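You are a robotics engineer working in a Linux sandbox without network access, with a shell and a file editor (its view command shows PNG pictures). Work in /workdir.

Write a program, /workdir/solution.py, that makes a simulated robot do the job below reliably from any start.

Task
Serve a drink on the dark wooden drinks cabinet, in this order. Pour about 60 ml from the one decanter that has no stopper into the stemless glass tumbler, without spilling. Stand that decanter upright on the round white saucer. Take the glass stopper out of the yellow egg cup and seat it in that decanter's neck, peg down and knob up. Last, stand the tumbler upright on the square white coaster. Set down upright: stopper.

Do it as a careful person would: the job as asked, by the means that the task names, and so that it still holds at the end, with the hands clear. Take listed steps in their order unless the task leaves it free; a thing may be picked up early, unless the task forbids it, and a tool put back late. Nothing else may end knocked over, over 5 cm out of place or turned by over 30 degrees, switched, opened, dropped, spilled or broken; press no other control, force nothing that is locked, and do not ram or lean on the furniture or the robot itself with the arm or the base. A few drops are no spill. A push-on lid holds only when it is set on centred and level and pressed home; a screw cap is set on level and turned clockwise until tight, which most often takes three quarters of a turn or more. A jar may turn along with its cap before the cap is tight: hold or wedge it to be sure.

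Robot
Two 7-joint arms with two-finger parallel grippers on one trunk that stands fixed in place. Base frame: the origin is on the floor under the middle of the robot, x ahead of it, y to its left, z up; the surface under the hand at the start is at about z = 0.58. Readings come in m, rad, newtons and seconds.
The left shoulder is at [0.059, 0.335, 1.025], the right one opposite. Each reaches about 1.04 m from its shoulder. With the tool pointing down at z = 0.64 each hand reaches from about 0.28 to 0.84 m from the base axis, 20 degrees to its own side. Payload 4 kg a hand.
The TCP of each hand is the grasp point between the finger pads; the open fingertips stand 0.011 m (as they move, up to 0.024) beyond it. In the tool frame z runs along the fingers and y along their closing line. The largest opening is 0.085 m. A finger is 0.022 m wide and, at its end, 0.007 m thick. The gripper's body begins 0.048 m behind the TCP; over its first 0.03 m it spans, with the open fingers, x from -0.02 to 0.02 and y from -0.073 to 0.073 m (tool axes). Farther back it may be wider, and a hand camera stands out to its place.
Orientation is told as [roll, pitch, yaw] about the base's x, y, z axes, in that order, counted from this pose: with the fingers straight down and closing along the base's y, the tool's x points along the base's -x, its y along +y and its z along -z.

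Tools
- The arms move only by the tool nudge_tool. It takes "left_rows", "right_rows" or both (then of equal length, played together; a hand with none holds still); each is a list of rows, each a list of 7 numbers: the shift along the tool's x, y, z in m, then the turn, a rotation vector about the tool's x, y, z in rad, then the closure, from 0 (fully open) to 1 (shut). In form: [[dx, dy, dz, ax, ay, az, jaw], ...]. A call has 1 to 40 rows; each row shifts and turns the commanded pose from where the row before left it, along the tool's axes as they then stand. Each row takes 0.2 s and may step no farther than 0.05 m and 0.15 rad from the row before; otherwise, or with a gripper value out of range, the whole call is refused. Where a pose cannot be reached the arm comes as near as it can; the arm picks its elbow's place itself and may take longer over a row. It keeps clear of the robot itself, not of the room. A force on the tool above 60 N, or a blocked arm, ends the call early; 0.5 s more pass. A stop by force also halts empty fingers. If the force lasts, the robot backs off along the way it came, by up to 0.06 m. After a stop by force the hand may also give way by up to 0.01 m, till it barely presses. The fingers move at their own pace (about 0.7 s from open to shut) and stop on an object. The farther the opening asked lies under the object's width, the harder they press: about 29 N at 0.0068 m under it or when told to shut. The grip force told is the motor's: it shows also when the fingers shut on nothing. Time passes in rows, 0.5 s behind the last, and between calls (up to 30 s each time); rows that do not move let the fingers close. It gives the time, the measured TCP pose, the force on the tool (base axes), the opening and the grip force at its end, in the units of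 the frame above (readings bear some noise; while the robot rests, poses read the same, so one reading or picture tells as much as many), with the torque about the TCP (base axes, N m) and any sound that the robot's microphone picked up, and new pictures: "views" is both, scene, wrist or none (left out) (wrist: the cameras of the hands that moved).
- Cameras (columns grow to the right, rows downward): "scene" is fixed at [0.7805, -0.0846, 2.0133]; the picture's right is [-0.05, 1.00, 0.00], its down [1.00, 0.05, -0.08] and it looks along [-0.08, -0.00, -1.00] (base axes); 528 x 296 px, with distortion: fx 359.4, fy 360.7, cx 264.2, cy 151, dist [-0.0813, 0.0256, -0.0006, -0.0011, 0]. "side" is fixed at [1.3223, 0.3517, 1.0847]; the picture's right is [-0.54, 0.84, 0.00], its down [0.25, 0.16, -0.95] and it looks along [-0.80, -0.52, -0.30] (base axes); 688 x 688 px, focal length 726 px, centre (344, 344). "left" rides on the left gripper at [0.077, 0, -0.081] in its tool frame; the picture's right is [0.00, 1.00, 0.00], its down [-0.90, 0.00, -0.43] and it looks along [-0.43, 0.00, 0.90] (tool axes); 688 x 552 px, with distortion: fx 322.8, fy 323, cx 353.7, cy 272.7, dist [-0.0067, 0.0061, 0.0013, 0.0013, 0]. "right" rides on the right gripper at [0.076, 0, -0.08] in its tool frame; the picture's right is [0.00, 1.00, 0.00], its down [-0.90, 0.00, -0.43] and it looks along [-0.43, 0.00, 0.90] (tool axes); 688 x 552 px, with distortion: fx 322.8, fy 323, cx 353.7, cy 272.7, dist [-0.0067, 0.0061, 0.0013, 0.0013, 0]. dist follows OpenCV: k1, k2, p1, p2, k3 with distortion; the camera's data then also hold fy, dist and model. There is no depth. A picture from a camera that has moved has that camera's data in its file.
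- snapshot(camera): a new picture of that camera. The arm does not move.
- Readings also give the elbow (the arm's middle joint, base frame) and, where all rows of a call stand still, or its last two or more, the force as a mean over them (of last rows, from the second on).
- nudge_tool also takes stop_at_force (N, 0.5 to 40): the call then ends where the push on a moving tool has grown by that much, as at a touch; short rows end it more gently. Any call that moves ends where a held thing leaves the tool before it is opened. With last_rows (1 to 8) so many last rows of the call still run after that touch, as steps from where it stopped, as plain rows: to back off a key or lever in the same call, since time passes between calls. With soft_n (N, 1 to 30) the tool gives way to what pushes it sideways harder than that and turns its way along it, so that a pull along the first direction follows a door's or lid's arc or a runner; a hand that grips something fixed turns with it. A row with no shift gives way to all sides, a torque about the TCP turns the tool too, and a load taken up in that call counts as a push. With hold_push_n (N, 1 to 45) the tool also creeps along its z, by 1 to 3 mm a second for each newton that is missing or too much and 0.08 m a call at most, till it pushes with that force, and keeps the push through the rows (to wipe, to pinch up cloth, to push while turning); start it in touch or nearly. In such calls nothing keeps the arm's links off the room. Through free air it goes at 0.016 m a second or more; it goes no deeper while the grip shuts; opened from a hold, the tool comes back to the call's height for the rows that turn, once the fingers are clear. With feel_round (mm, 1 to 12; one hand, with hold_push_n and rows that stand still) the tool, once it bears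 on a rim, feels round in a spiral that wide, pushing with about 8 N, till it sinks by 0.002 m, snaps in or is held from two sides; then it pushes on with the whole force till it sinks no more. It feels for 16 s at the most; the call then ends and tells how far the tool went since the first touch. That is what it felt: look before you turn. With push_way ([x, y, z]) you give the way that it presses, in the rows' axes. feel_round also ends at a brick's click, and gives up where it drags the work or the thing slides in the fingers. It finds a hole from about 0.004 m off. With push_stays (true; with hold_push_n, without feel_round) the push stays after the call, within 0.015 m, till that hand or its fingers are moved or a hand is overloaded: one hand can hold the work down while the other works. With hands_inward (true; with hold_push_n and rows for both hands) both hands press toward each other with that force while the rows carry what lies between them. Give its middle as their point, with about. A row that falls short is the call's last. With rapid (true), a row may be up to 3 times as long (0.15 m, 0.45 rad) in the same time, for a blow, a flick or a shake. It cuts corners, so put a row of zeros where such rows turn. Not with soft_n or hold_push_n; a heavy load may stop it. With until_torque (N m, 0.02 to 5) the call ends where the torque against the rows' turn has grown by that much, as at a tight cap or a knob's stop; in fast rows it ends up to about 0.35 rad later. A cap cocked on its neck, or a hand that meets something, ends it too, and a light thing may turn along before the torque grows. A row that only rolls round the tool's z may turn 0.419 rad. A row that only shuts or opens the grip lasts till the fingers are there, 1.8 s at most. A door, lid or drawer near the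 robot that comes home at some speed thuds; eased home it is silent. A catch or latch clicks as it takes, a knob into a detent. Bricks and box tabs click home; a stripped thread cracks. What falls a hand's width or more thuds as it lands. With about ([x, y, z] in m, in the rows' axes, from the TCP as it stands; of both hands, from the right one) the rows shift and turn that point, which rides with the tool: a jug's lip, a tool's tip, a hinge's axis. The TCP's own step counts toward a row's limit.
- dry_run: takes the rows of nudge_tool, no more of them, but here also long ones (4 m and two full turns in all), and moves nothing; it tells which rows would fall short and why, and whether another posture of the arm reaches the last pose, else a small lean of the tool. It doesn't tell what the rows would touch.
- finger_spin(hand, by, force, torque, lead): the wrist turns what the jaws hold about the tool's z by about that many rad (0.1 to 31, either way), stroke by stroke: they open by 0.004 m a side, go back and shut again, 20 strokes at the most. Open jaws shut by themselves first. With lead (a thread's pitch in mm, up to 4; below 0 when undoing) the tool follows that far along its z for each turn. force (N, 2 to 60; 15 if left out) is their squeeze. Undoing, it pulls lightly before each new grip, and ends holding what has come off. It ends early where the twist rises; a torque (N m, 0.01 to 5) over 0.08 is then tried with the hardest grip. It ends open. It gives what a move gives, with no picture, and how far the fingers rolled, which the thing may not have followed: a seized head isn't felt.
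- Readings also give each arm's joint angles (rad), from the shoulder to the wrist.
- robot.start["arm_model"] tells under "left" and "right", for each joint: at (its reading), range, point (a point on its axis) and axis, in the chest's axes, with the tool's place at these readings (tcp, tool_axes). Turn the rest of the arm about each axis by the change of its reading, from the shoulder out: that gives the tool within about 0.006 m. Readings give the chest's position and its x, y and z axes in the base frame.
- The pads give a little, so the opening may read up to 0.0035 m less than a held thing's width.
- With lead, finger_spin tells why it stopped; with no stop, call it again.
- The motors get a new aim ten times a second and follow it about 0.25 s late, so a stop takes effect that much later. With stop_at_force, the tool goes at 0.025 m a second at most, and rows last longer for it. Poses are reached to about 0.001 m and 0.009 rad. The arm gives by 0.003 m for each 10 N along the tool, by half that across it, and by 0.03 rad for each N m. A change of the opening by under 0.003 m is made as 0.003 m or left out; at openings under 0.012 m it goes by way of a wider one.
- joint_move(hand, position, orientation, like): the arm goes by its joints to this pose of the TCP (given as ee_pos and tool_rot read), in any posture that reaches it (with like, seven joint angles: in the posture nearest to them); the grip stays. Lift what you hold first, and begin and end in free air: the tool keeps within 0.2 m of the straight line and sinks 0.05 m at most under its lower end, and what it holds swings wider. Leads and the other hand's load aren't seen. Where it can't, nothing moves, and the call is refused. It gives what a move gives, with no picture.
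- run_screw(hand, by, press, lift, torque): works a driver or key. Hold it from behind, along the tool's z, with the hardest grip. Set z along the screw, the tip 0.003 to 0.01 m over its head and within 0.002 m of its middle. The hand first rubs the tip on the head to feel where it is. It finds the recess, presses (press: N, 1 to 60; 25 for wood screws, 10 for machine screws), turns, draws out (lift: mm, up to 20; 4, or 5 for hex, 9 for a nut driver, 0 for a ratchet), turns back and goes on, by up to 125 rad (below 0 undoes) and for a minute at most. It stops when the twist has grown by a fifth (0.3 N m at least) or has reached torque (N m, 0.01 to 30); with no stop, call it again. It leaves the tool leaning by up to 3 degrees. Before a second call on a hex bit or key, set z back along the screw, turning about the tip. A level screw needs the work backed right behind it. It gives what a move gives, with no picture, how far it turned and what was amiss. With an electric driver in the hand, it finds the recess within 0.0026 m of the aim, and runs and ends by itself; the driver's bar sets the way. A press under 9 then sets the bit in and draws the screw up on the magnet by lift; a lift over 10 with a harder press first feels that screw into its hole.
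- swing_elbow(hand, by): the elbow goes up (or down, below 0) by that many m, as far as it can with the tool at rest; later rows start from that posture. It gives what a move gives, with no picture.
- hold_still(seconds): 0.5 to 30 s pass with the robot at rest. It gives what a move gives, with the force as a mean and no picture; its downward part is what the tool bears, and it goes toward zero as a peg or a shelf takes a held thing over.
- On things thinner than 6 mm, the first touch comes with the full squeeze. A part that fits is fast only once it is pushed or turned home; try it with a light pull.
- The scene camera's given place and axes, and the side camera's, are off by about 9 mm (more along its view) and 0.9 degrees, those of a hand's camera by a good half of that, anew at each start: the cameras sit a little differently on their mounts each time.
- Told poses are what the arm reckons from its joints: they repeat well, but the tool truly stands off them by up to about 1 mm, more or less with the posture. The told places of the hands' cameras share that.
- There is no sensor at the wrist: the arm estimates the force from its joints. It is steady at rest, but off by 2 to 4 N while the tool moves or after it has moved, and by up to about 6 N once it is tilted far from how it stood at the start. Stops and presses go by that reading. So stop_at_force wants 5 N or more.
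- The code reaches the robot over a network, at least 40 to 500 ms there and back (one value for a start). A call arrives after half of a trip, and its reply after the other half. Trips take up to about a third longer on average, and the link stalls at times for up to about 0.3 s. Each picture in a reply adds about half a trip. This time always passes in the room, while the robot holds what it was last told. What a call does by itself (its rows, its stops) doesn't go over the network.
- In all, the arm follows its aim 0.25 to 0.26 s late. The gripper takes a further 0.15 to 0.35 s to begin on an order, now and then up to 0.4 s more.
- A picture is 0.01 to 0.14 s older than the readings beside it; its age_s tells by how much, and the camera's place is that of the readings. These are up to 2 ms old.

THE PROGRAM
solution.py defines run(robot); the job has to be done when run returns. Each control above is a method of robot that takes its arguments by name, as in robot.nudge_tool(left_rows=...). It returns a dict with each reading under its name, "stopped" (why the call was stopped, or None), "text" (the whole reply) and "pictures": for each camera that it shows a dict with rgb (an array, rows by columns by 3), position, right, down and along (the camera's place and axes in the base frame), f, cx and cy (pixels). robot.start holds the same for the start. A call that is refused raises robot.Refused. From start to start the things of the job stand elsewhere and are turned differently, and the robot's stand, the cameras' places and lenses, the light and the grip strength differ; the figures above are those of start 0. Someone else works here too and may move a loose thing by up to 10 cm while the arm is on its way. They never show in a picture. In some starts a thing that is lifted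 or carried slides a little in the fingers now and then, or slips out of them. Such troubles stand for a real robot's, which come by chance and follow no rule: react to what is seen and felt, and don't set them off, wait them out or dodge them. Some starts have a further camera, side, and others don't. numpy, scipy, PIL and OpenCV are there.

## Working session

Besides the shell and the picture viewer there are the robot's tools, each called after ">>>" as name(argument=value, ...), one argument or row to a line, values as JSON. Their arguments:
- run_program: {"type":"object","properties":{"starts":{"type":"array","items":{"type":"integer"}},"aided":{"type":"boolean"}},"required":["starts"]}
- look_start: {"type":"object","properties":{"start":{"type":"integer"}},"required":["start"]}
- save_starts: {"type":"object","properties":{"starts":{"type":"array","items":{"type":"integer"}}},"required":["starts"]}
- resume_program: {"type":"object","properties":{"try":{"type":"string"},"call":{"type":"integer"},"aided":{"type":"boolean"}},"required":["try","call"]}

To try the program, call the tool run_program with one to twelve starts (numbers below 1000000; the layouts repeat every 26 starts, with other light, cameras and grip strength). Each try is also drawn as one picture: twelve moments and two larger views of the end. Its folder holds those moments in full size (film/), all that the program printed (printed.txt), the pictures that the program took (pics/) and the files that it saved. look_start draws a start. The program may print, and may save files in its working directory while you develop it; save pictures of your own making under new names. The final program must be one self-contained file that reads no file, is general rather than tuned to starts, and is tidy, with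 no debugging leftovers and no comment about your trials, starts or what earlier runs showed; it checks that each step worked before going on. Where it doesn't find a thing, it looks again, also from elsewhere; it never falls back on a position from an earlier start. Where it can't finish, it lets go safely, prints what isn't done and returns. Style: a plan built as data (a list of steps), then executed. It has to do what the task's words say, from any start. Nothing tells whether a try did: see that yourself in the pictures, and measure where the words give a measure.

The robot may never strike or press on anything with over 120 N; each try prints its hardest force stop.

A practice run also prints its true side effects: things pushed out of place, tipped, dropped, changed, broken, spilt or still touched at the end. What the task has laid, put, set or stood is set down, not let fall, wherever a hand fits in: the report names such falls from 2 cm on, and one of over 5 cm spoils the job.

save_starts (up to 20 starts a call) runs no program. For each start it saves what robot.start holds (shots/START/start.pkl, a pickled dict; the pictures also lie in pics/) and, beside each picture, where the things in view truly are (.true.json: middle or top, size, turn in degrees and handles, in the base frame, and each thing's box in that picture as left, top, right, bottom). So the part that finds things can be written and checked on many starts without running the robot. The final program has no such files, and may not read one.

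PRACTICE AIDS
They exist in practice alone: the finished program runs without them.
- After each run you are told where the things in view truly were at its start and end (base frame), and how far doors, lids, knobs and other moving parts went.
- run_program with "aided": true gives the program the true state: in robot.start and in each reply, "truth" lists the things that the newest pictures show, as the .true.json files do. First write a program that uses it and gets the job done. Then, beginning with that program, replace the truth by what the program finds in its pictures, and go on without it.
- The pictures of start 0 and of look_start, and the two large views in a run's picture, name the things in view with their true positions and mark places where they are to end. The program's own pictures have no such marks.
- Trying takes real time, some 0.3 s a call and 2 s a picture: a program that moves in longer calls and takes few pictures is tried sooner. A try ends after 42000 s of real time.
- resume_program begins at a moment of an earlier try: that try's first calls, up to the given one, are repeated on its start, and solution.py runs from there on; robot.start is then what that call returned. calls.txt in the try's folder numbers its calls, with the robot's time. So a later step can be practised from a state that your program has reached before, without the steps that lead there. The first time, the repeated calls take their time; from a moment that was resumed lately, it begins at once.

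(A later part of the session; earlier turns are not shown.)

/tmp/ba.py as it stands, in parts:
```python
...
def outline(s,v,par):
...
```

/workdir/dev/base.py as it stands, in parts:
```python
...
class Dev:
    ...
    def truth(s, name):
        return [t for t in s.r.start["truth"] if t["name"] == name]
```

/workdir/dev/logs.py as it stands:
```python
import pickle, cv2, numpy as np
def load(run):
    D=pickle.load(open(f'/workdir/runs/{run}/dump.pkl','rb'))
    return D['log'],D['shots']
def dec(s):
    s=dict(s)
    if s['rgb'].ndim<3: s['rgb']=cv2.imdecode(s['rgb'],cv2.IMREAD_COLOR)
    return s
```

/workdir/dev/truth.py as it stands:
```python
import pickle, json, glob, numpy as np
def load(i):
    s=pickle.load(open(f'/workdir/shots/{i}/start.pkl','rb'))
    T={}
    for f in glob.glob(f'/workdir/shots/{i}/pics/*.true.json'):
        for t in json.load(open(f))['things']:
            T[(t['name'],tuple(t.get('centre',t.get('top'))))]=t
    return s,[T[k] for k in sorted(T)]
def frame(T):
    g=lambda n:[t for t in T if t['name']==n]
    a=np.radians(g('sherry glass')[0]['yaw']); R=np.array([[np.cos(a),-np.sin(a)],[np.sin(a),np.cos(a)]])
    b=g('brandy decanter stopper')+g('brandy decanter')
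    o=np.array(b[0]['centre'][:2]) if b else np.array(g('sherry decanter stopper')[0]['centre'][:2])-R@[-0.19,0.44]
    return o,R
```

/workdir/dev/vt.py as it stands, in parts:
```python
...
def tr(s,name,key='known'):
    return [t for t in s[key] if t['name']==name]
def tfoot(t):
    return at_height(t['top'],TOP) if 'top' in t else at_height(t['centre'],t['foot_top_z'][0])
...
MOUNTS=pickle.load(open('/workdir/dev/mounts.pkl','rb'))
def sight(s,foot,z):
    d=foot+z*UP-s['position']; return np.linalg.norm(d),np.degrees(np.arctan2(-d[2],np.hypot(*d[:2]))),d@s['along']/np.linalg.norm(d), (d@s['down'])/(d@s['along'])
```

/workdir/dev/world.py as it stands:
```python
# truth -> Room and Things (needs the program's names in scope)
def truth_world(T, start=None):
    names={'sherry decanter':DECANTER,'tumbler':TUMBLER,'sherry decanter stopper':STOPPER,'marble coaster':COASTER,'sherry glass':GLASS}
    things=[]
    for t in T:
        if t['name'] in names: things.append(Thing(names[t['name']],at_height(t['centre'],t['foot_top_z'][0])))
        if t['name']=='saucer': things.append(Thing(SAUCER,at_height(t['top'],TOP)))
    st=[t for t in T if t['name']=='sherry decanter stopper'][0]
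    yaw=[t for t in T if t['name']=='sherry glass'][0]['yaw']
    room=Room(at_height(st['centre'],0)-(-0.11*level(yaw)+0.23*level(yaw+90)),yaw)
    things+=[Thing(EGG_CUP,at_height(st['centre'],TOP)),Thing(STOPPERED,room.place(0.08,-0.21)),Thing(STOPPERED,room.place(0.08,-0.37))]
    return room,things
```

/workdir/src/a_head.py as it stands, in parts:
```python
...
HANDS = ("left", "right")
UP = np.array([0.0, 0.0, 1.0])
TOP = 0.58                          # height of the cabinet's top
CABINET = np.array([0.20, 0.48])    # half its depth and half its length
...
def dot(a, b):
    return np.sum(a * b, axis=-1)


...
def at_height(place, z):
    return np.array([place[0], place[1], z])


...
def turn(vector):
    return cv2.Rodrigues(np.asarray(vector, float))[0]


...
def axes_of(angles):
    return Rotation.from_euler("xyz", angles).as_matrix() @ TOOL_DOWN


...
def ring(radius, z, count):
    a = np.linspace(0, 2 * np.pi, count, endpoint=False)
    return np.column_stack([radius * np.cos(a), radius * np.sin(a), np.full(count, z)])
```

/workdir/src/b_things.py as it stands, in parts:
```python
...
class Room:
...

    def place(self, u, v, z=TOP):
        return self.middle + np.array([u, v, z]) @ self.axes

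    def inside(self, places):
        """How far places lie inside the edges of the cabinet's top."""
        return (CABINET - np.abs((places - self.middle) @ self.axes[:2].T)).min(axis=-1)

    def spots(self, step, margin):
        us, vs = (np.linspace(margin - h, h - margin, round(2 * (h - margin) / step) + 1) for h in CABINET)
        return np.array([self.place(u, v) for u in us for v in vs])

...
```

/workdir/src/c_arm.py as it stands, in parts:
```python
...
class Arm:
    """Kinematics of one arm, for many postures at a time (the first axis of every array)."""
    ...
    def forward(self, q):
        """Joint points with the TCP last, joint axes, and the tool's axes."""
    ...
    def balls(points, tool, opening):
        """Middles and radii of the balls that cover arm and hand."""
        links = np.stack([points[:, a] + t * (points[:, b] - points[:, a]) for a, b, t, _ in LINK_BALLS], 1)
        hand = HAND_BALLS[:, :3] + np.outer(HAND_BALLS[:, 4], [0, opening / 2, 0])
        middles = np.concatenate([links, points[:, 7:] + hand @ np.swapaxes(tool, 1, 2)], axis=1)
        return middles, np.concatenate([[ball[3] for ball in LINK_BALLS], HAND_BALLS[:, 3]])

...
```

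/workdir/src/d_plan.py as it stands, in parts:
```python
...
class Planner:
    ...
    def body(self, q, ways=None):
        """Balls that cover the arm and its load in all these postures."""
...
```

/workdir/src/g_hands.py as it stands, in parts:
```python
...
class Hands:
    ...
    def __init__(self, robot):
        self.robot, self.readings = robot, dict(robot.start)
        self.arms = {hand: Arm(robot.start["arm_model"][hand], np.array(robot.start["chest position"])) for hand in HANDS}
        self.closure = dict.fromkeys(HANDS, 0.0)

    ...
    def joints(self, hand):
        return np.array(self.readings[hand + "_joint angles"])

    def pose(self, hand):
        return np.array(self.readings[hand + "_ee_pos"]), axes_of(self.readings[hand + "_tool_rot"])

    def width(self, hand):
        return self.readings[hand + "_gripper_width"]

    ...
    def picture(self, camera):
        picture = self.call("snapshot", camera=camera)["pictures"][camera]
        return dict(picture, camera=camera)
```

View /tmp/a.png

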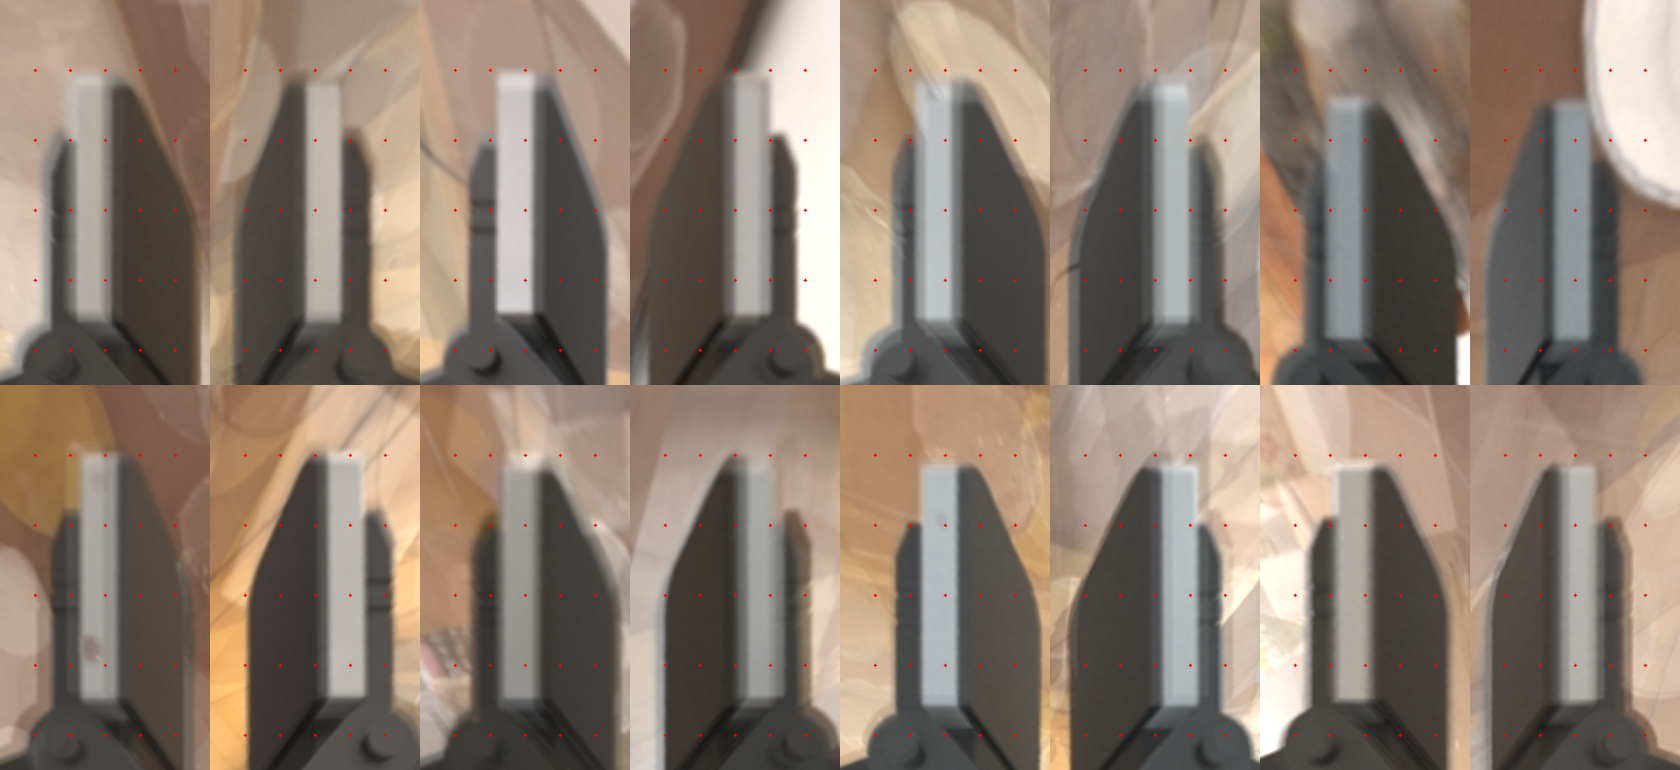

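```bash
cd /workdir && cat > src/e_view.py <<'E'


# ------------------------------------------------------------------------------------ pictures

class View:
    """A picture without its distortion, with its camera, and the edges in it."""

    def __init__(self, picture, mounts):
        self.camera, self.mounts = picture["camera"], mounts
        self.told = np.array(picture["position"]), np.array([picture[k] for k in ("right", "down", "along")])
        self.focal = np.array([picture["f"], picture.get("fy", picture["f"])], np.float32)
        self.centre = np.array([picture["cx"], picture["cy"]], np.float32) - 0.5
        lens = np.array([[self.focal[0], 0, self.centre[0]], [0, self.focal[1], self.centre[1]], [0, 0, 1]])
        rgb = np.ascontiguousarray(picture["rgb"])
        maps = cv2.initUndistortRectifyMap(lens, np.array(picture.get("dist", np.zeros(5))), None, lens,
                                           rgb.shape[1::-1], cv2.CV_32FC1)
        self.rgb = cv2.remap(rgb, *maps, cv2.INTER_CUBIC, borderMode=cv2.BORDER_REPLICATE)
        self.depth = np.pad(np.full(np.subtract(rgb.shape[:2], 8), 9.0, np.float32), 4)    # up to which nothing hides
        self.fields = {}

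    def frame(self, mount=None):
        """Place and axes (as rows) of the camera, put right by what is known of its mount."""
        mount = self.mounts[self.camera] if mount is None else mount
        position, axes = self.told
        return position + mount[3:] @ axes, turn(mount[:3]) @ axes

    @property
    def eye(self):
        return self.frame()[0]

    def project(self, points, mount=None):
        position, axes = self.frame(mount)
        local = (points - position) @ axes.T
        return local[..., :2] / np.maximum(local[..., 2:], 1e-3) * self.focal + self.centre, local[..., 2]

    @staticmethod
    def sample(image, pixels):
        flat = np.ascontiguousarray(pixels, np.float32).reshape(-1, pixels.shape[-2], 2)
        parts = [cv2.remap(image, part, None, cv2.INTER_LINEAR) for part in np.array_split(flat, 1 + len(flat) // 30000)]
        return np.concatenate(parts).reshape(pixels.shape[:-1] + image.shape[2:])

    def at(self, image, points):
        """What an image of this view shows at points, and whether they are in sight."""
        pixels, depth = self.project(points)
        return self.sample(image, pixels), (depth > 0.02) & (depth < self.sample(self.depth, pixels))

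    def hide(self, corners):
        """Take note of a convex body in front of the camera, given by points."""
        pixels, depth = self.project(corners)
        if (depth > 0.01).sum() > 2:
            mask = np.zeros(self.depth.shape, np.uint8)
            cv2.fillConvexPoly(mask, cv2.convexHull(pixels[depth > 0.01].clip(-9000, 9000).astype(np.int32)), 1)
            self.depth[(mask > 0) & (self.depth > depth.mean())] = max(depth.mean(), 0)

    def share(self, colour):
        """How much each pixel is of this colour, from 0 to 1."""
        rgb = self.rgb.astype(np.float32)
        red, green, blue = np.moveaxis(rgb, 2, 0)
        bright = np.percentile(rgb[::4, ::4].min(axis=2), 92)
        if colour == "white":
            return (rgb.min(axis=2) / bright).clip(0.4, 1.15) / 0.75
        if colour == "yellow":
            return (((np.minimum(red, 1.1 * green) - blue) / (red + 25) - 0.25) / 0.4).clip(0, 1)
        warm = cv2.blur((red - blue) / (red + blue + 20), (3, 3))
        return ((0.85 - green / bright) / 0.25).clip(0, 1) * np.interp(warm, (0, 0.04, 0.3, 0.4), (0, 1, 1, 0)).astype(np.float32)

    def field(self, colour, blur):
        """For a colour: the way in which it fades. For none: the edges' direction, as a doubled angle.

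        Either is about 1 long on a clear edge.
        """
        if (colour, blur) not in self.fields:
            image = self.share(colour)[..., None] if colour else np.sqrt(self.rgb.astype(np.float32) + 12)
            if colour or not blur:
                spread = max(blur, 0.8)
                smooth = cv2.GaussianBlur(image, (0, 0), spread)
                gx, gy = (cv2.Sobel(smooth, cv2.CV_32F, a, 1 - a, scale=1 / 8) for a in (1, 0))
            if colour:
                field = -2.5 * np.hypot(spread, 1) * np.dstack([gx, gy])
            elif blur:
                field = cv2.GaussianBlur(self.field(None, 0), (0, 0), blur)
            else:
                strength = (gx * gx + gy * gy).mean(axis=2)
                floor = 4 * np.percentile(strength[::3, ::3], 40) + 0.002
                field = np.dstack([(gx * gx - gy * gy).mean(axis=2), 2 * (gx * gy).mean(axis=2)])
                field /= np.sqrt((strength + 0.3) * (strength + floor))[..., None]
            self.fields[colour, blur] = field.astype(np.float32)
        return self.fields[colour, blur]

    def across(self, points, normals, colour, blur):
        """How well edges run through points across these normals, and whether they are in sight."""
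        field, seen = self.at(self.field(colour, blur), points)
        x, y = np.moveaxis(normals @ self.frame()[1][:2].T, -1, 0)
        square = x * x + y * y + 1e-12
        if colour:
            return (field[..., 0] * x + field[..., 1] * y) / np.sqrt(square), seen
        return (field[..., 0] * (x * x - y * y) + field[..., 1] * 2 * x * y) / square, seen


class Round:
    """The outline of a round thing: walls of (height, radius), rings of (height, radius, degrees in view), a ball."""

    def __init__(self, walls=(), rings=(), ball=None, colour=None, step=0.006):
        self.colour, self.ball = colour, ball
        self.walls = np.array([(z0 + t * (z1 - z0), r0 + t * (r1 - r0), (r1 - r0) / (z1 - z0))
                               for wall in walls for (z0, r0), (z1, r1) in zip(wall, wall[1:])
                               for t in self.shares(np.hypot(z1 - z0, r1 - r0) / step)] * 2).reshape(-1, 3)
        self.rings = np.array([(z, r, np.radians(arc) * (t - 0.5)) for z, r, arc in rings
                               for t in self.shares(np.radians(arc) * r / step)]).reshape(-1, 3)
        self.around = 2 * np.pi * self.shares(2 * np.pi * ball[1] / step) if ball else None

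    @staticmethod
    def shares(count):
        count = max(1, round(count))
        return (np.arange(count) + 0.5) / count

    def __call__(self, foot, up, eye):
        """For each pose: points on the outline, the outward normals there, and which of the points exist."""
        rise = dot(eye - foot, up)[:, None]
        front = eye - foot - rise * up
        far = np.linalg.norm(front, axis=1, keepdims=True) + 1e-9
        frame = np.stack([front / far, np.cross(up, front / far), up + 0 * front], axis=1)
        z, r, slope = self.walls.T
        cos = (r - slope * (z - rise)) / far
        exists = np.abs(cos) < 0.97
        sin = np.sqrt(1 - cos.clip(-1, 1) ** 2) * np.repeat([1, -1], len(z) // 2)
        parts = [((r * cos, r * sin, z), (cos, sin, -slope))]
        z, r, angle = self.rings.T
        cos, sin = np.cos(angle), np.sin(angle)
        parts.append(((r * cos, r * sin, z), ((rise - z) * cos, (rise - z) * sin, r - far * cos)))
        if self.ball:
            (z, r), dip = self.ball, np.arctan2(rise - self.ball[0], far)
            normal = -np.sin(dip) * np.cos(self.around), np.sin(self.around), np.cos(dip) * np.cos(self.around)
            parts.append(((r * normal[0], r * normal[1], z + r * normal[2]), normal))
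        points, normals = (np.concatenate([np.stack(np.broadcast_arrays(*part[i], far)[:3], axis=2) for part in parts], axis=1)
                           for i in (0, 1))
        exists = np.pad(exists, ((0, 0), (0, points.shape[1] - exists.shape[1])), constant_values=True)
        return foot[:, None] + points @ frame, normals @ frame, exists


class Slab:
    """The outline of a level slab with four corners. Its pose is the middle of its underside, and its heading."""

    def __init__(self, half, height, colour=None, step=0.008):
        self.colour, self.height = colour, height
        self.edge = np.array([(half[k % 2], half[1 - k % 2] * (1.9 * t - 0.95), 90 * k)
                              for k in range(4) for t in Round.shares(2 * half[1 - k % 2] / step)])

    def __call__(self, foot, ahead, eye):
        out, along, side = self.edge.T
        angle = np.arctan2(ahead[..., 1:2], ahead[..., :1]) + np.radians(side) + 0 * foot[:, :1]
        outward = np.stack([np.cos(angle), np.sin(angle), 0 * angle], axis=2)
        tangent = np.cross(UP, outward)
        points = foot[:, None] + out[:, None] * outward + along[:, None] * tangent
        points[..., 2] += np.where(dot(eye - points, outward) > 0, 0.15, 1) * self.height
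        return points, np.cross(tangent, eye - points), np.ones(angle.shape, bool)


def match(outline, foot, axis, views, coarse=0.0):
    """How well an outline shows at each of these poses, give or take so much; and how much of it is in sight."""
    total, count = 0.0, 0.0
    for view in views:
        points, normals, exists = outline(foot, axis, view.eye)
        spread = 0.5 * coarse * view.focal[0] / np.linalg.norm(points[len(points) // 2].mean(axis=0) - view.eye)
        fit, seen = view.across(points, normals, outline.colour, 2 ** round(np.log2(spread)) if spread > 0.7 else 0)
        total, count = total + np.mean(fit * (seen & exists), axis=1), count + np.mean(seen & exists, axis=1)
    return total / (count + 0.3), count


def search(score, start, steps, reach, finest=0.0003, rivals=1):
    """The best values on a grid about a start, refined. score takes values and a length for how coarse they are.

    steps are the grid's (the first is a length), and reach tells how many of them it goes each way.
    """
    steps, results = np.array(steps, float), []
    grid = start + steps * np.array(list(product(*(range(-n, n + 1) for n in np.broadcast_to(reach, len(steps))))))
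    scores = np.concatenate([score(part, steps[0]) for part in np.array_split(grid, 1 + len(grid) // 4000)])
    near = np.array(list(product(*[(-2, -1, 0, 1, 2) if len(steps) < 3 else (-1, 0, 1)] * len(steps))))
    for _ in range(rivals):
        best, step = grid[np.argmax(scores)], steps
        scores[(np.abs(grid - best) < 2.5 * steps).all(axis=1)] = -np.inf
        while step[0] > finest:
            step = step * 0.6
            fits = score(best + near * step, step[0])
            best = best + near[np.argmax(fits)] * step
        results.append((float(fits.max()), best))
    return max(results, key=lambda result: result[0])
E
python3 - <<'E'
exec(open('/workdir/dev/vt.py').read())
import truth
ims=[]
for i in (0,3,5,9,12,18,21,23,25):
    s,T=truth.load(i)
    v=View(dict(s['pictures']['scene'],camera='scene'),{'scene':np.zeros(6)})
    ims.append((v.share('wood')*255).astype(np.uint8))
cv2.imwrite('/tmp/a.png',np.vstack([np.hstack(ims[i:i+3]) for i in (0,3,6)]))
E
```

```text
(no output)
```

View /tmp/a.png

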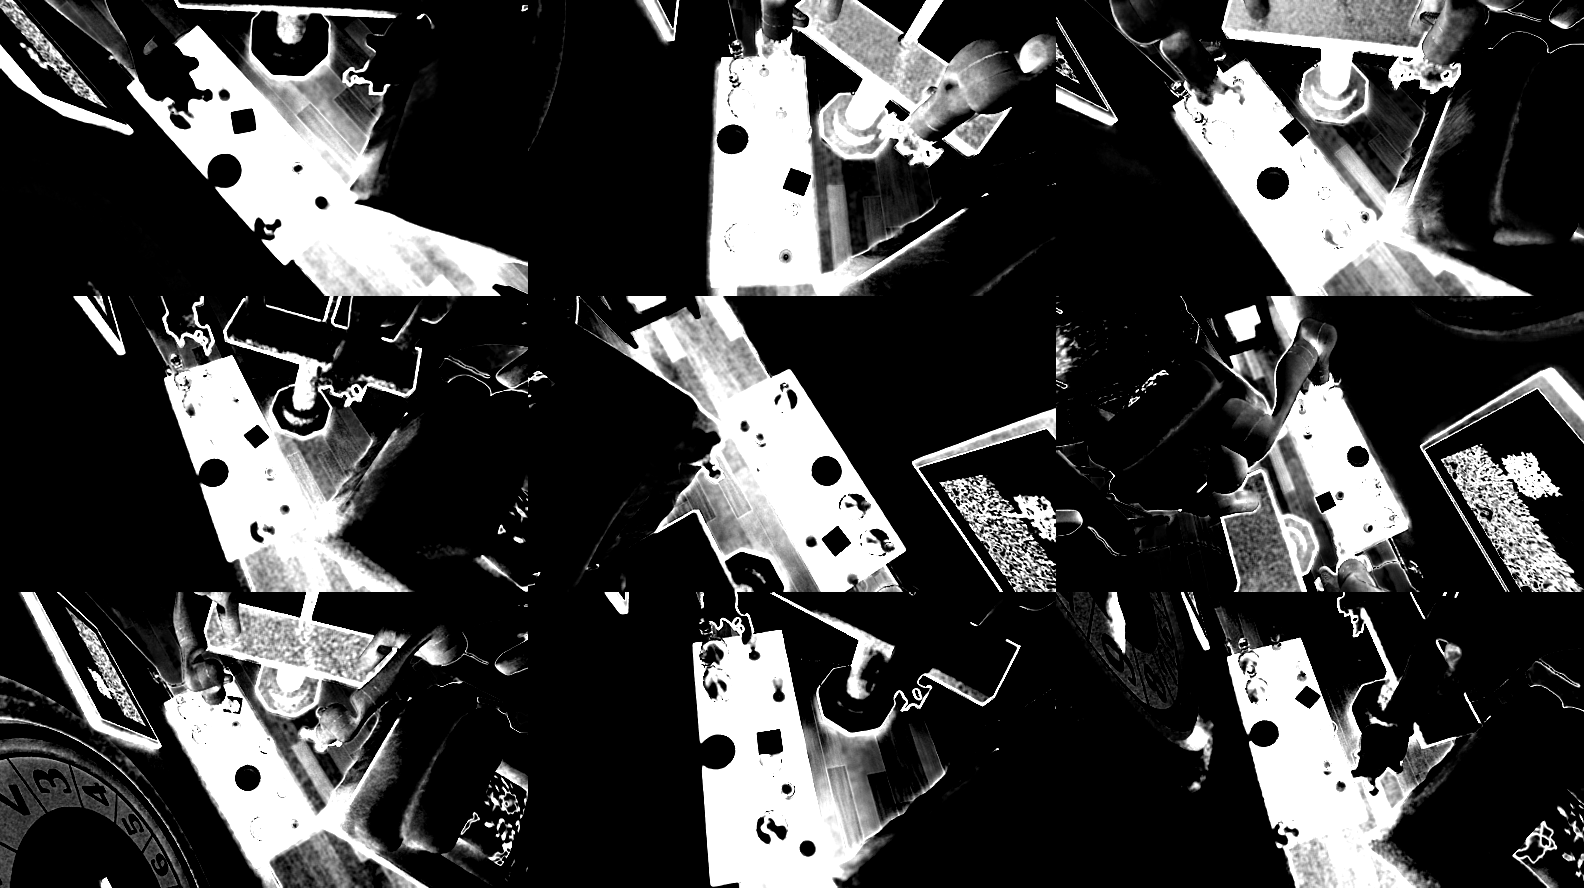

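```bash
cd /workdir && python3 - <<'E'
exec(open('/workdir/dev/vt.py').read())
import truth
for i in range(0,26,2):
    s,T=truth.load(i); room,_=truth_world(T)
    v=View(dict(s['pictures']['scene'],camera='scene'),{'scene':np.zeros(6)})
    f=lambda P:np.median(v.at(v.rgb,np.array(P))[0],axis=0).astype(int)
    a=f(room.spots(0.05,0.04)); b=f([room.place(u,0.53) for u in np.linspace(-.15,.1,9)]); c=f([room.place(-0.25,w) for w in np.linspace(-.3,.3,9)]); w=f([room.place(0.27,w) for w in np.linspace(-.3,.3,9)])
    print(i,a,b,c,w,np.percentile(v.rgb[::4, ::4].min(axis=2), 92), np.round(room.middle[:2],2),room.heading)
E
```

```text
0 [73 58 51] [114  90  56] [158 127  78] [173 186 195] 193.0 [ 0.67 -0.21] -45.0
2 [76 59 50] [101  81  52] [151 118  74] [169 174 177] 180.0 [0.67 0.27] 0.0
4 [78 62 52] [113  90  58] [158 125  77] [184 196 200] 196.0 [0.67 0.32] 0.0
6 [68 51 42] [100  76  47] [148 115  73] [159 163 165] 175.0 [ 0.67 -0.28] -45.0
8 [73 54 43] [108  82  50] [151 114  67] [173 174 174] 182.0 [ 0.7  -0.25] -45.0
10 [74 54 41] [116  85  48] [153 112  62] [174 171 163] 176.0 [ 0.7  -0.25] -45.0
12 [69 54 45] [105  85  51] [135 107  65] [167 177 181] 180.0 [0.62 0.37] 0.0
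14 [63 47 36] [91 70 41] [145 107  61] [152 151 147] 155.0 [0.67 0.32] 0.0
16 [67 49 38] [101  73  44] [163 125  75] [165 164 158] 165.0 [ 0.67 -0.28] -45.0
18 [61 43 34] [127 122 117] [108  82  50] [141 138 136] 157.0 [0.57 0.37] 0.0
20 [69 49 38] [104  75  45] [138 103  61] [166 164 161] 171.0 [ 0.67 -0.21] -45.0
22 [62 45 36] [100  76  46] [138 103  60] [147 145 145] 165.0 [ 0.7  -0.18] -45.0
24 [72 54 44] [104  79  50] [147 117  79] [169 172 174] 177.0 [ 0.63 -0.18] -45.0
```

```bash
cd /workdir && python3 - <<'E'
import re
s=open('src/e_view.py').read()
a=s.index('        warm = cv2.blur'); b=s.index('    def field')
s=s[:a]+'        return np.interp(green / bright, (0.08, 0.2, 0.34, 0.48), (0, 1, 1, 0)).astype(np.float32)\n\n'+s[b:]
open('src/e_view.py','w').write(s)
E
python3 - <<'E'
exec(open('/workdir/dev/vt.py').read())
import truth
CAB=Slab(CABINET,0.0,'wood',0.03)
for i in range(26):
    s,T=truth.load(i); room,_=truth_world(T); t=time.time()
    v=View(dict(s['pictures']['scene'],camera='scene'),{'scene':np.zeros(6)})
    def score(x,c): 
        return match(CAB,np.c_[x[:,:2],np.full(len(x),TOP)],np.c_[np.cos(x[:,2]),np.sin(x[:,2])],[v],c)[0]
    f,x=search(score,[0.7,0,0],(0.05,0.05,0.09),(8,14,18),0.002,4)
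    print(i,round(f,2),np.round((at_height(x,0)-room.middle)@room.axes.T*1000)[:2],round(np.degrees(x[2])-room.heading,1),round(time.time()-t,1))
E
```

```text
0 0.69 [-30.  -6.] -0.1 0.3
1 0.55 [ 3. 15.] 0.2 0.3
2 0.54 [25.  7.] 0.9 0.3
3 0.61 [ 24. -17.] -0.0 0.3
4 0.56 [-22.  40.] 0.3 0.3
5 0.61 [-23.  10.] -0.1 0.3
6 0.6 [9. 0.] -0.1 0.3
7 0.54 [17. 11.] 1.3 0.3
8 0.7 [-5. -5.] 0.0 0.3
9 0.58 [ 7. -1.] 0.3 0.3
10 0.46 [-22. -35.] -1.1 0.3
11 0.56 [ 4. 30.] 0.1 0.3
12 0.43 [-12. -14.] -0.4 0.3
13 0.65 [9. 7.] 0.2 0.3
14 0.6 [ 1. 27.] -0.0 0.3
15 0.67 [ 5. -9.] 0.3 0.3
16 0.65 [-21.   3.] 0.5 0.3
17 0.68 [10. -8.] 0.5 0.3
18 0.54 [-4. -3.] 0.4 0.3
19 0.64 [14. -2.] 0.1 0.3
20 0.67 [ 7. -0.] -0.4 0.3
21 0.64 [4. 2.] -0.1 0.3
22 0.71 [-12. -15.] -0.7 0.3
23 0.52 [-24.  -4.] -0.3 0.3
24 0.55 [15. -0.] -0.1 0.3
25 0.57 [  2. -13.] -0.1 0.3
```

```bash
cd /workdir && cat > src/f_eyes.py <<'E'


# ------------------------------------------------------------------------------------ finding things

BODY = ((0.008, 0.052), (0.082, 0.052), (0.105, 0.044), (0.125, 0.033), (0.151, 0.0155))
KNOB = 0.0185                       # radius of a stopper's knob
OUTLINES = {
    "cabinet": Slab(CABINET, 0.0, "wood", step=0.03),
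    "saucer": Round(rings=[(0.0135, 0.0664, 360)], colour="white", step=0.008),
    "coaster": Slab((0.0443, 0.0443), 0.0075, "white"),
    "egg cup": Round([((0.002, 0.022), (0.017, 0.010), (0.032, 0.021), (0.045, 0.0245), (0.06, 0.025))],
                     [(0.001, 0.022, 170), (0.045, 0.0245, 100)], colour="yellow", step=0.004),
    "decanter": Round([BODY + ((0.187, 0.0155), (0.199, 0.0215))], [(0.002, 0.048, 150), (0.2, 0.021, 360)]),
    "stoppered decanter": Round([BODY], [(0.002, 0.048, 150)]),
    "stopper": Round(rings=[(0.027, 0.024, 260)], ball=(0.05, KNOB), step=0.004),
    "tumbler": Round([((0.002, 0.0355), (0.092, 0.040))], [(0.001, 0.0355, 160), (0.092, 0.039, 360)]),
    "stemmed glass": Round([((0.065, 0.021), (0.11, 0.025))], [(0.002, 0.026, 360), (0.11, 0.025, 360)]),
}
E
cat >> dev/vt.py <<'E'
NAMES={'decanter':'sherry decanter','tumbler':'tumbler','stopper':'sherry decanter stopper','coaster':'marble coaster','saucer':'saucer','stemmed glass':'sherry glass','egg cup':'sherry decanter stopper'}
def true_foot(s,name):
    f=tfoot(tr(s,NAMES[name])[0]); return at_height(f,TOP) if name=='egg cup' else f
def crop(v,name,foot,up=UP,size=300,over=True,pad=1.25):
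    P,N,E=OUTLINES[name](foot[None],np.array([up]),v.eye); P=P[0][E[0]]; uv=v.project(P)[0]
    c=(uv.max(0)+uv.min(0))/2; r=(uv.max(0)-uv.min(0)).max()/2*pad; k=size/2/r
    M=np.array([[k,0,size/2-k*c[0]],[0,k,size/2-k*c[1]]]); im=cv2.warpAffine(v.rgb[:,:,::-1].copy(),M,(size,size),flags=cv2.INTER_CUBIC)
    if over:
        seen=v.at(v.depth,P)[1]
        for q,ok in zip(uv*k+M[:,2],seen): cv2.circle(im,(int(q[0]*16),int(q[1]*16)),18,(0,0,255) if ok else (255,0,0),-1,cv2.LINE_AA,4)
    return im
def grid(ims,cols,out='/tmp/a.png'):
    ims=list(ims)
    while len(ims)%cols: ims.append(ims[0]*0)
    cv2.imwrite(out,np.vstack([np.hstack(ims[i:i+cols]) for i in range(0,len(ims),cols)]))
E
python3 - <<'E'
exec(open('/workdir/dev/vt.py').read())
run='008_start3'; L,S=logs.load(run); ims=[]
for name,ids in (('egg cup',(4,6,7,9,43,44)),('stopper',(7,9,43,44,45,46)),('tumbler',(6,8,15,54,55,57)),('decanter',(4,7,10,11,12,13))):
    for i in ids:
        v=View(logs.dec(S[i]),MOUNTS[run]); ims.append(crop(v,name,true_foot(S[i],name),size=280))
grid(ims,6)
E
```

```text
(no output)
```

View /tmp/a.png

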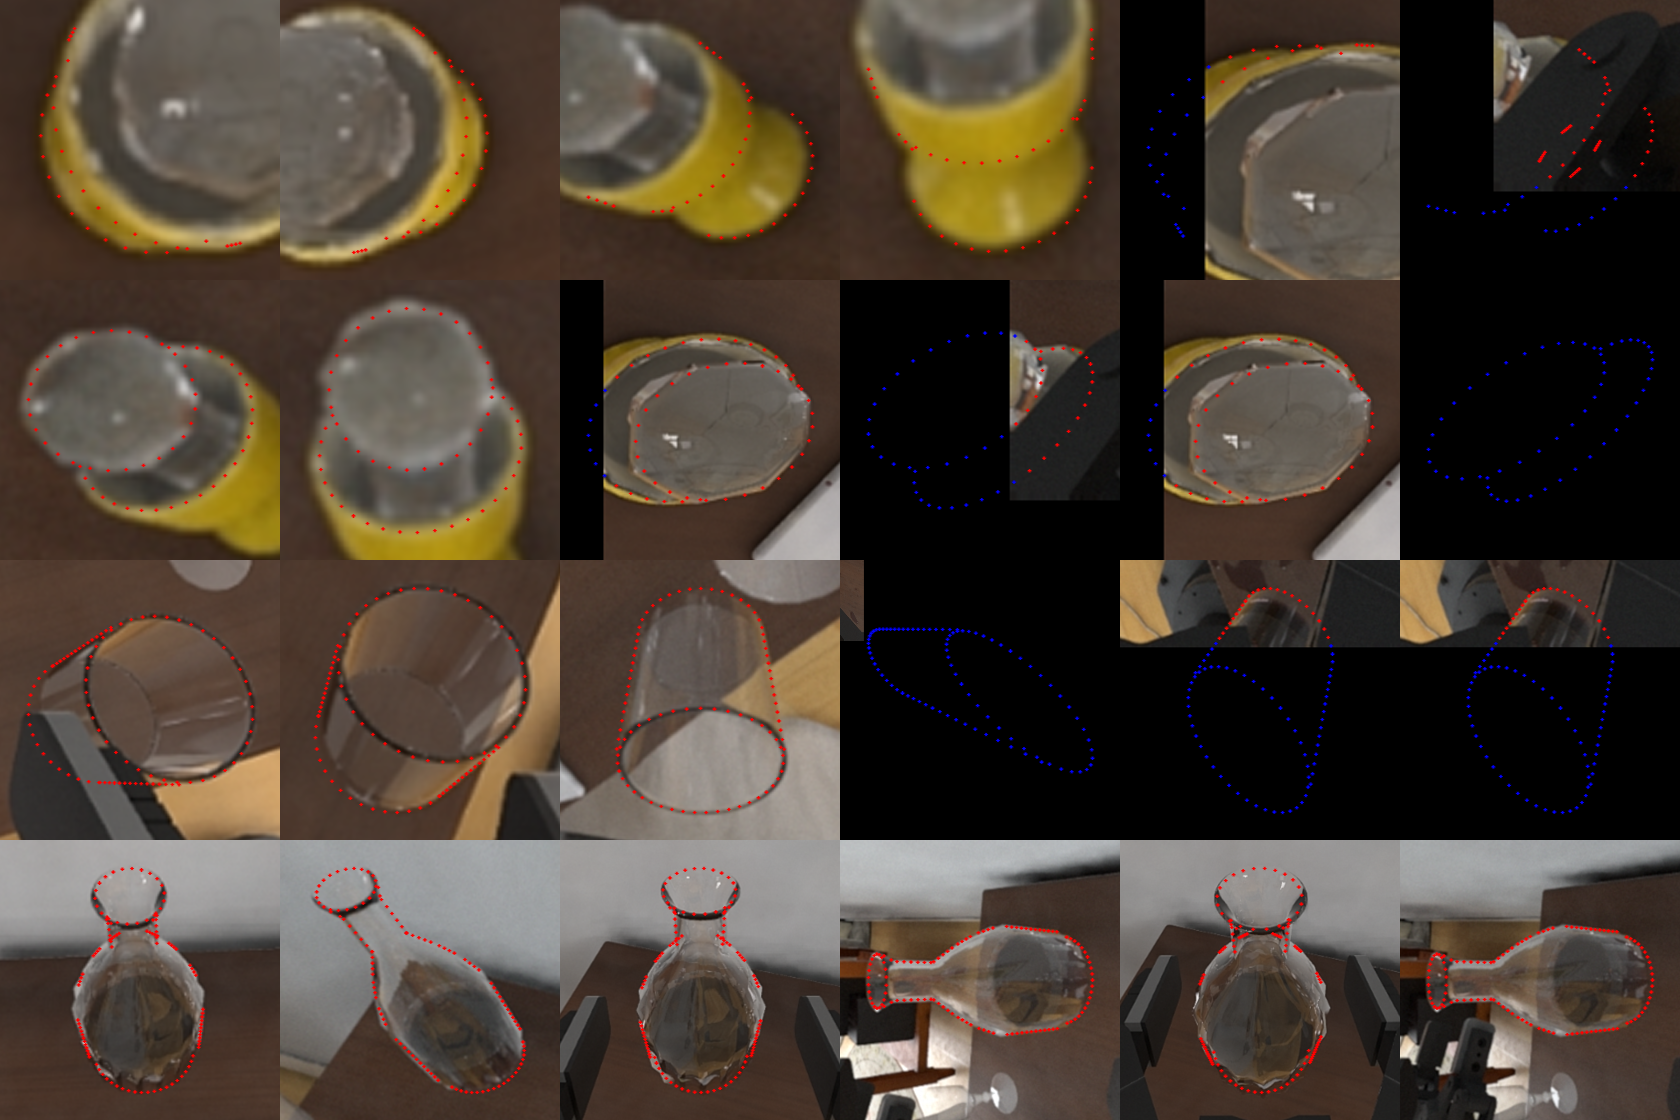

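```bash
cd /workdir && cat >> src/f_eyes.py <<'E'
# Edges of the open fingers' pads in the tool frame, each from one corner to another.
PAD_EDGES = np.array([[(x0, side * y0, z0), (x1, side * y1, z1)] for side in (-1, 1) for x0, y0, z0, x1, y1, z1 in (
    (0.011, 0.0433, -0.0255, 0.011, 0.0433, 0.009), (0.011, 0.0485, -0.0255, 0.011, 0.0485, 0.009),
    (0.011, 0.0433, -0.0255, 0.011, 0.0485, -0.0255), (0.011, 0.0433, 0.009, 0.011, 0.0485, 0.009),
    (0.011, 0.0425, 0.009, -0.011, 0.0425, 0.009), (-0.011, 0.0425, -0.015, -0.011, 0.0425, 0.009))])


def pads(shift, _, eye):
    """The outline of the pads, for shifts in the tool frame."""
    start, way = PAD_EDGES[:, None, 0], PAD_EDGES[:, None, 1] - PAD_EDGES[:, None, 0]
    points = start + Round.shares(10)[:, None] * way + shift[:, None, None]
    normals = np.cross(way, eye - points)
    return points.reshape(len(shift), -1, 3), normals.reshape(len(shift), -1, 3), np.ones((len(shift), points[0].size // 3), bool)


pads.colour = None


def gripper_parts(width):
    """Corners of the convex parts of a gripper, in the tool frame."""
    y = width / 2
    tip = np.sqrt(0.057 ** 2 - (y - 0.005) ** 2) - 0.032
    sections = ((0.0115, ((y - 0.001, tip), (y + 0.008, tip), (y + 0.013, tip - 0.04), (y - 0.001, tip - 0.04))),
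                (0.0195, ((y + 0.002, tip - 0.04), (y + 0.014, tip - 0.045), (0.02, -0.08), (0.006, -0.075))),
                (0.0135, ((y + 0.014, tip - 0.035), (y + 0.026, tip - 0.04), (0.07, -0.08), (0.05, -0.085))),
                (0.02, ((0, -0.054), (0.025, -0.054), (0.04, -0.085), (0, -0.085))))
    return [np.array([(x, side * y, z) for x in (-half, half) for y, z in corners])
            for half, corners in sections for side in (-1, 1)]


def on_top(values, z=TOP):
    return np.column_stack([values[:, :2], np.full(len(values), z)])


class Eyes:
    """Finds the things in pictures, and learns how each camera really sits on its mount."""

    def __init__(self, hands):
        self.hands, self.room = hands, None
        self.mounts = {camera: np.zeros(6) for camera in (*HANDS, "scene")}

    def look(self, camera):
        """A new view, with what the arms hide in it."""
        view = View(self.hands.picture(camera), self.mounts)
        view.hiders = []
        for hand in HANDS:
            position, axes = self.hands.pose(hand)
            view.hiders += [position + part @ axes.T for part in gripper_parts(self.hands.width(hand))]
            if hand == camera:
                view.tool = position, axes
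                continue
            points, _, tool = self.hands.arms[hand].forward(self.hands.joints(hand)[None])
            middles, radii = Arm.balls(points, tool, 0.0)
            view.hiders += [middle + radius * BALL for middle, radius in zip(middles[0], radii) if radius > 0.025]
        view.mask()
        return view

    def place(self, name, views, about, reach, free=lambda feet: True):
        """The best match of an upright thing within reach of a place, at its height: score, foot, and heading."""
        outline = OUTLINES[name]

        def score(values, coarse):
            feet = on_top(values, about[2])
            axis = np.column_stack([np.cos(values[:, 2]), np.sin(values[:, 2])]) if values.shape[1] > 2 else UP
            fit = np.full(len(feet), -1.0)
            some = np.flatnonzero((self.room.inside(feet) > -0.02) & free(feet))
            if len(some):
                fit[some] = match(outline, feet[some], axis if axis is UP else axis[some], views, coarse)[0]
            return fit

        turned = isinstance(outline, Slab)
        step = min(0.01 if outline.colour else 0.006, reach / 2)
        count = round(reach / step)
        fit, best = search(score, [*about[:2], *[0] * turned], (step, step, 0.22)[:2 + turned], (count, count, 3)[:2 + turned],
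                           rivals=1 + min(count // 4, 4))
        return fit, at_height(best, about[2]), best[2:]
E
python3 - <<'E'
s=open('/workdir/src/e_view.py').read()
a=s.index('    def hide(self'); b=s.index('    def share(')
s=s[:a]+'''    def mask(self):
        """Work out up to which depth nothing hides each pixel; the hiders are convex bodies, given by points."""
        self.depth = np.pad(np.full(np.subtract(self.rgb.shape[:2], 8), 9.0, np.float32), 4)
        for pixels, depth in sorted(map(self.project, self.hiders), key=lambda body: -body[1].mean()):
            if (depth > 0.01).sum() > 2:
                hull = cv2.convexHull(pixels[depth > 0.01].clip(-9000, 9000).astype(np.int32))
                cv2.fillConvexPoly(self.depth[4:-4, 4:-4], hull - 4, max(float(depth.mean()), 0.0))

'''+s[b:]
s=s.replace('''        self.depth = np.pad(np.full(np.subtract(rgb.shape[:2], 8), 9.0, np.float32), 4)    # up to which nothing hides
        self.fields = {}
''','''        self.hiders, self.fields = hiders, {}
        self.mask()
''').replace("def __init__(self, picture, mounts):","def __init__(self, picture, mounts, hiders=()):")
open('/workdir/src/e_view.py','w').write(s)
s=open('/workdir/src/f_eyes.py').read()
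a=s.index('    def look(self'); b=s.index('    def place(')
s=s[:a]+'''    def look(self, camera):
        """A new view, with what the arms hide in it."""
        picture, hiders = self.hands.picture(camera), []
        for hand in HANDS:
            position, axes = self.hands.pose(hand)
            hiders += [position + part @ axes.T for part in gripper_parts(self.hands.width(hand))]
            if hand != camera:
                points, _, tool = self.hands.arms[hand].forward(self.hands.joints(hand)[None])
                middles, radii = Arm.balls(points, tool, 0.0)
                hiders += [middle + radius * BALL for middle, radius in zip(middles[0], radii) if radius > 0.025]
        return View(picture, self.mounts, hiders)

'''+s[b:]
s=s.replace("def gripper_parts","BALL = np.vstack([ring(np.cos(a), np.sin(a), 10) for a in np.linspace(-1.2, 1.2, 5)])\n\n\ndef gripper_parts")
open('/workdir/src/f_eyes.py','w').write(s)
E
cat >> dev/vt.py <<'E'
exec(open('/workdir/src/g_hands.py').read())
class Stub(Hands):
    def __init__(s,start): s.arms={h:Arm(start['arm_model'][h],np.array(start['chest position'])) for h in HANDS}
    def set(s,shot): s.readings=shot['state']; s.shot=shot
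    def picture(s,c): return logs.dec(s.shot)
def replay(run):
    L,S=logs.load(run); H=Stub(L[0][3]); E=Eyes(H)
    def view(s):
        H.set(s); return E.look(s['camera'])
    return L,S,H,E,view
def toolview(s,mounts):
    s=logs.dec(s); h=s['camera']; p=np.array(s['state'][h+'_ee_pos']); R=axes_of(s['state'][h+'_tool_rot'])
    return View(dict(s,position=(s['position']-p)@R,**{k:s[k]@R for k in ('right','down','along')}),mounts)
E
python3 - <<'E'
exec(open('/workdir/dev/vt.py').read())
for run in ('008_start0','008_start2','008_start3','008_start7'):
    L,S,H,E,view=replay(run)
    for h in HANDS:
        V=[toolview(s,E.mounts) for s in S[:10] if s['camera']==h]
        def f(V):
            fit,x=search(lambda x,c:match(pads,x,None,V,c)[0],np.zeros(3),(0.003,)*3,6,0.0001,3); return f'{fit:.2f} {np.round(x*1000,1)}'
        print(run,h,*[f([v]) for v in V],'ALL',f(V),np.round(V[0].told[0],4))
E
```

```text
008_start0 left 0.43 [-5.7 -6.7  4.8] 0.44 [-4.8 -7.6  4.5] 0.45 [-5.2 -7.5  4.3] 0.46 [-5.2 -7.1  3.9] 0.46 [-5.5 -7.4  4.3] ALL 0.47 [-5.4 -7.3  4.4] [ 0.0763  0.0005 -0.0811]
008_start0 right 0.47 [-5.2  3.7  9.9] 0.44 [-4.1  4.1 10.3] 0.42 [-4.   4.5 10. ] ALL 0.40 [-4.1  4.2 10.3] [ 0.0759 -0.0004 -0.0813]
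008_start2 left 0.41 [ 5.   0.5 -0.3] 0.38 [ 5.5 -0.4 -0.1] 0.42 [ 4.5 -0.9 -0.5] 0.39 [ 3.9 -0.6 -1.4] ALL 0.32 [ 3.8 -0.5  0.7] [ 0.0767  0.0008 -0.081 ]
008_start2 right 0.50 [ 0.1 -8.2  2.5] 0.42 [ 1.1 -8.5  2.7] 0.39 [ 0.9 -8.5  3.3] 0.43 [ 1.6 -8.1  3.6] ALL 0.40 [ 1.1 -8.4  3. ] [ 0.0764  0.0001 -0.0825]
008_start3 left 0.45 [-7.4  0.1  3.3] 0.43 [-9.2  0.8  3.1] 0.45 [-8.8  1.   3.5] 0.46 [-8.4  1.1  3.3] ALL 0.40 [-8.7  0.9  3.5] [ 0.0779 -0.0002 -0.0812]
008_start3 right 0.47 [-1.9  0.7 -2.1] 0.48 [-2.6  0.3 -2.6] 0.41 [-2.8  0.2 -2.8] 0.45 [-2.2 -0.1 -2. ] ALL 0.42 [-2.4  0.3 -2. ] [ 0.0778  0.0003 -0.0822]
008_start7 left 0.48 [ 4.2  3.3 -1.7] 0.44 [ 2.7  2.7 -2.2] 0.44 [ 3.   2.7 -2.1] 0.47 [ 2.8  3.  -2.6] ALL 0.42 [ 2.9  2.8 -2.4] [ 0.0776  0.0004 -0.0815]
008_start7 right 0.49 [-5.2 -2.1 -0.6] 0.46 [-5.  -2.3 -0.8] 0.45 [-4.8 -2.6 -1.1] 0.46 [-4.9 -2.9 -0.9] ALL 0.50 [-5.1 -2.4 -0.8] [ 0.0771  0.0003 -0.0818]
```

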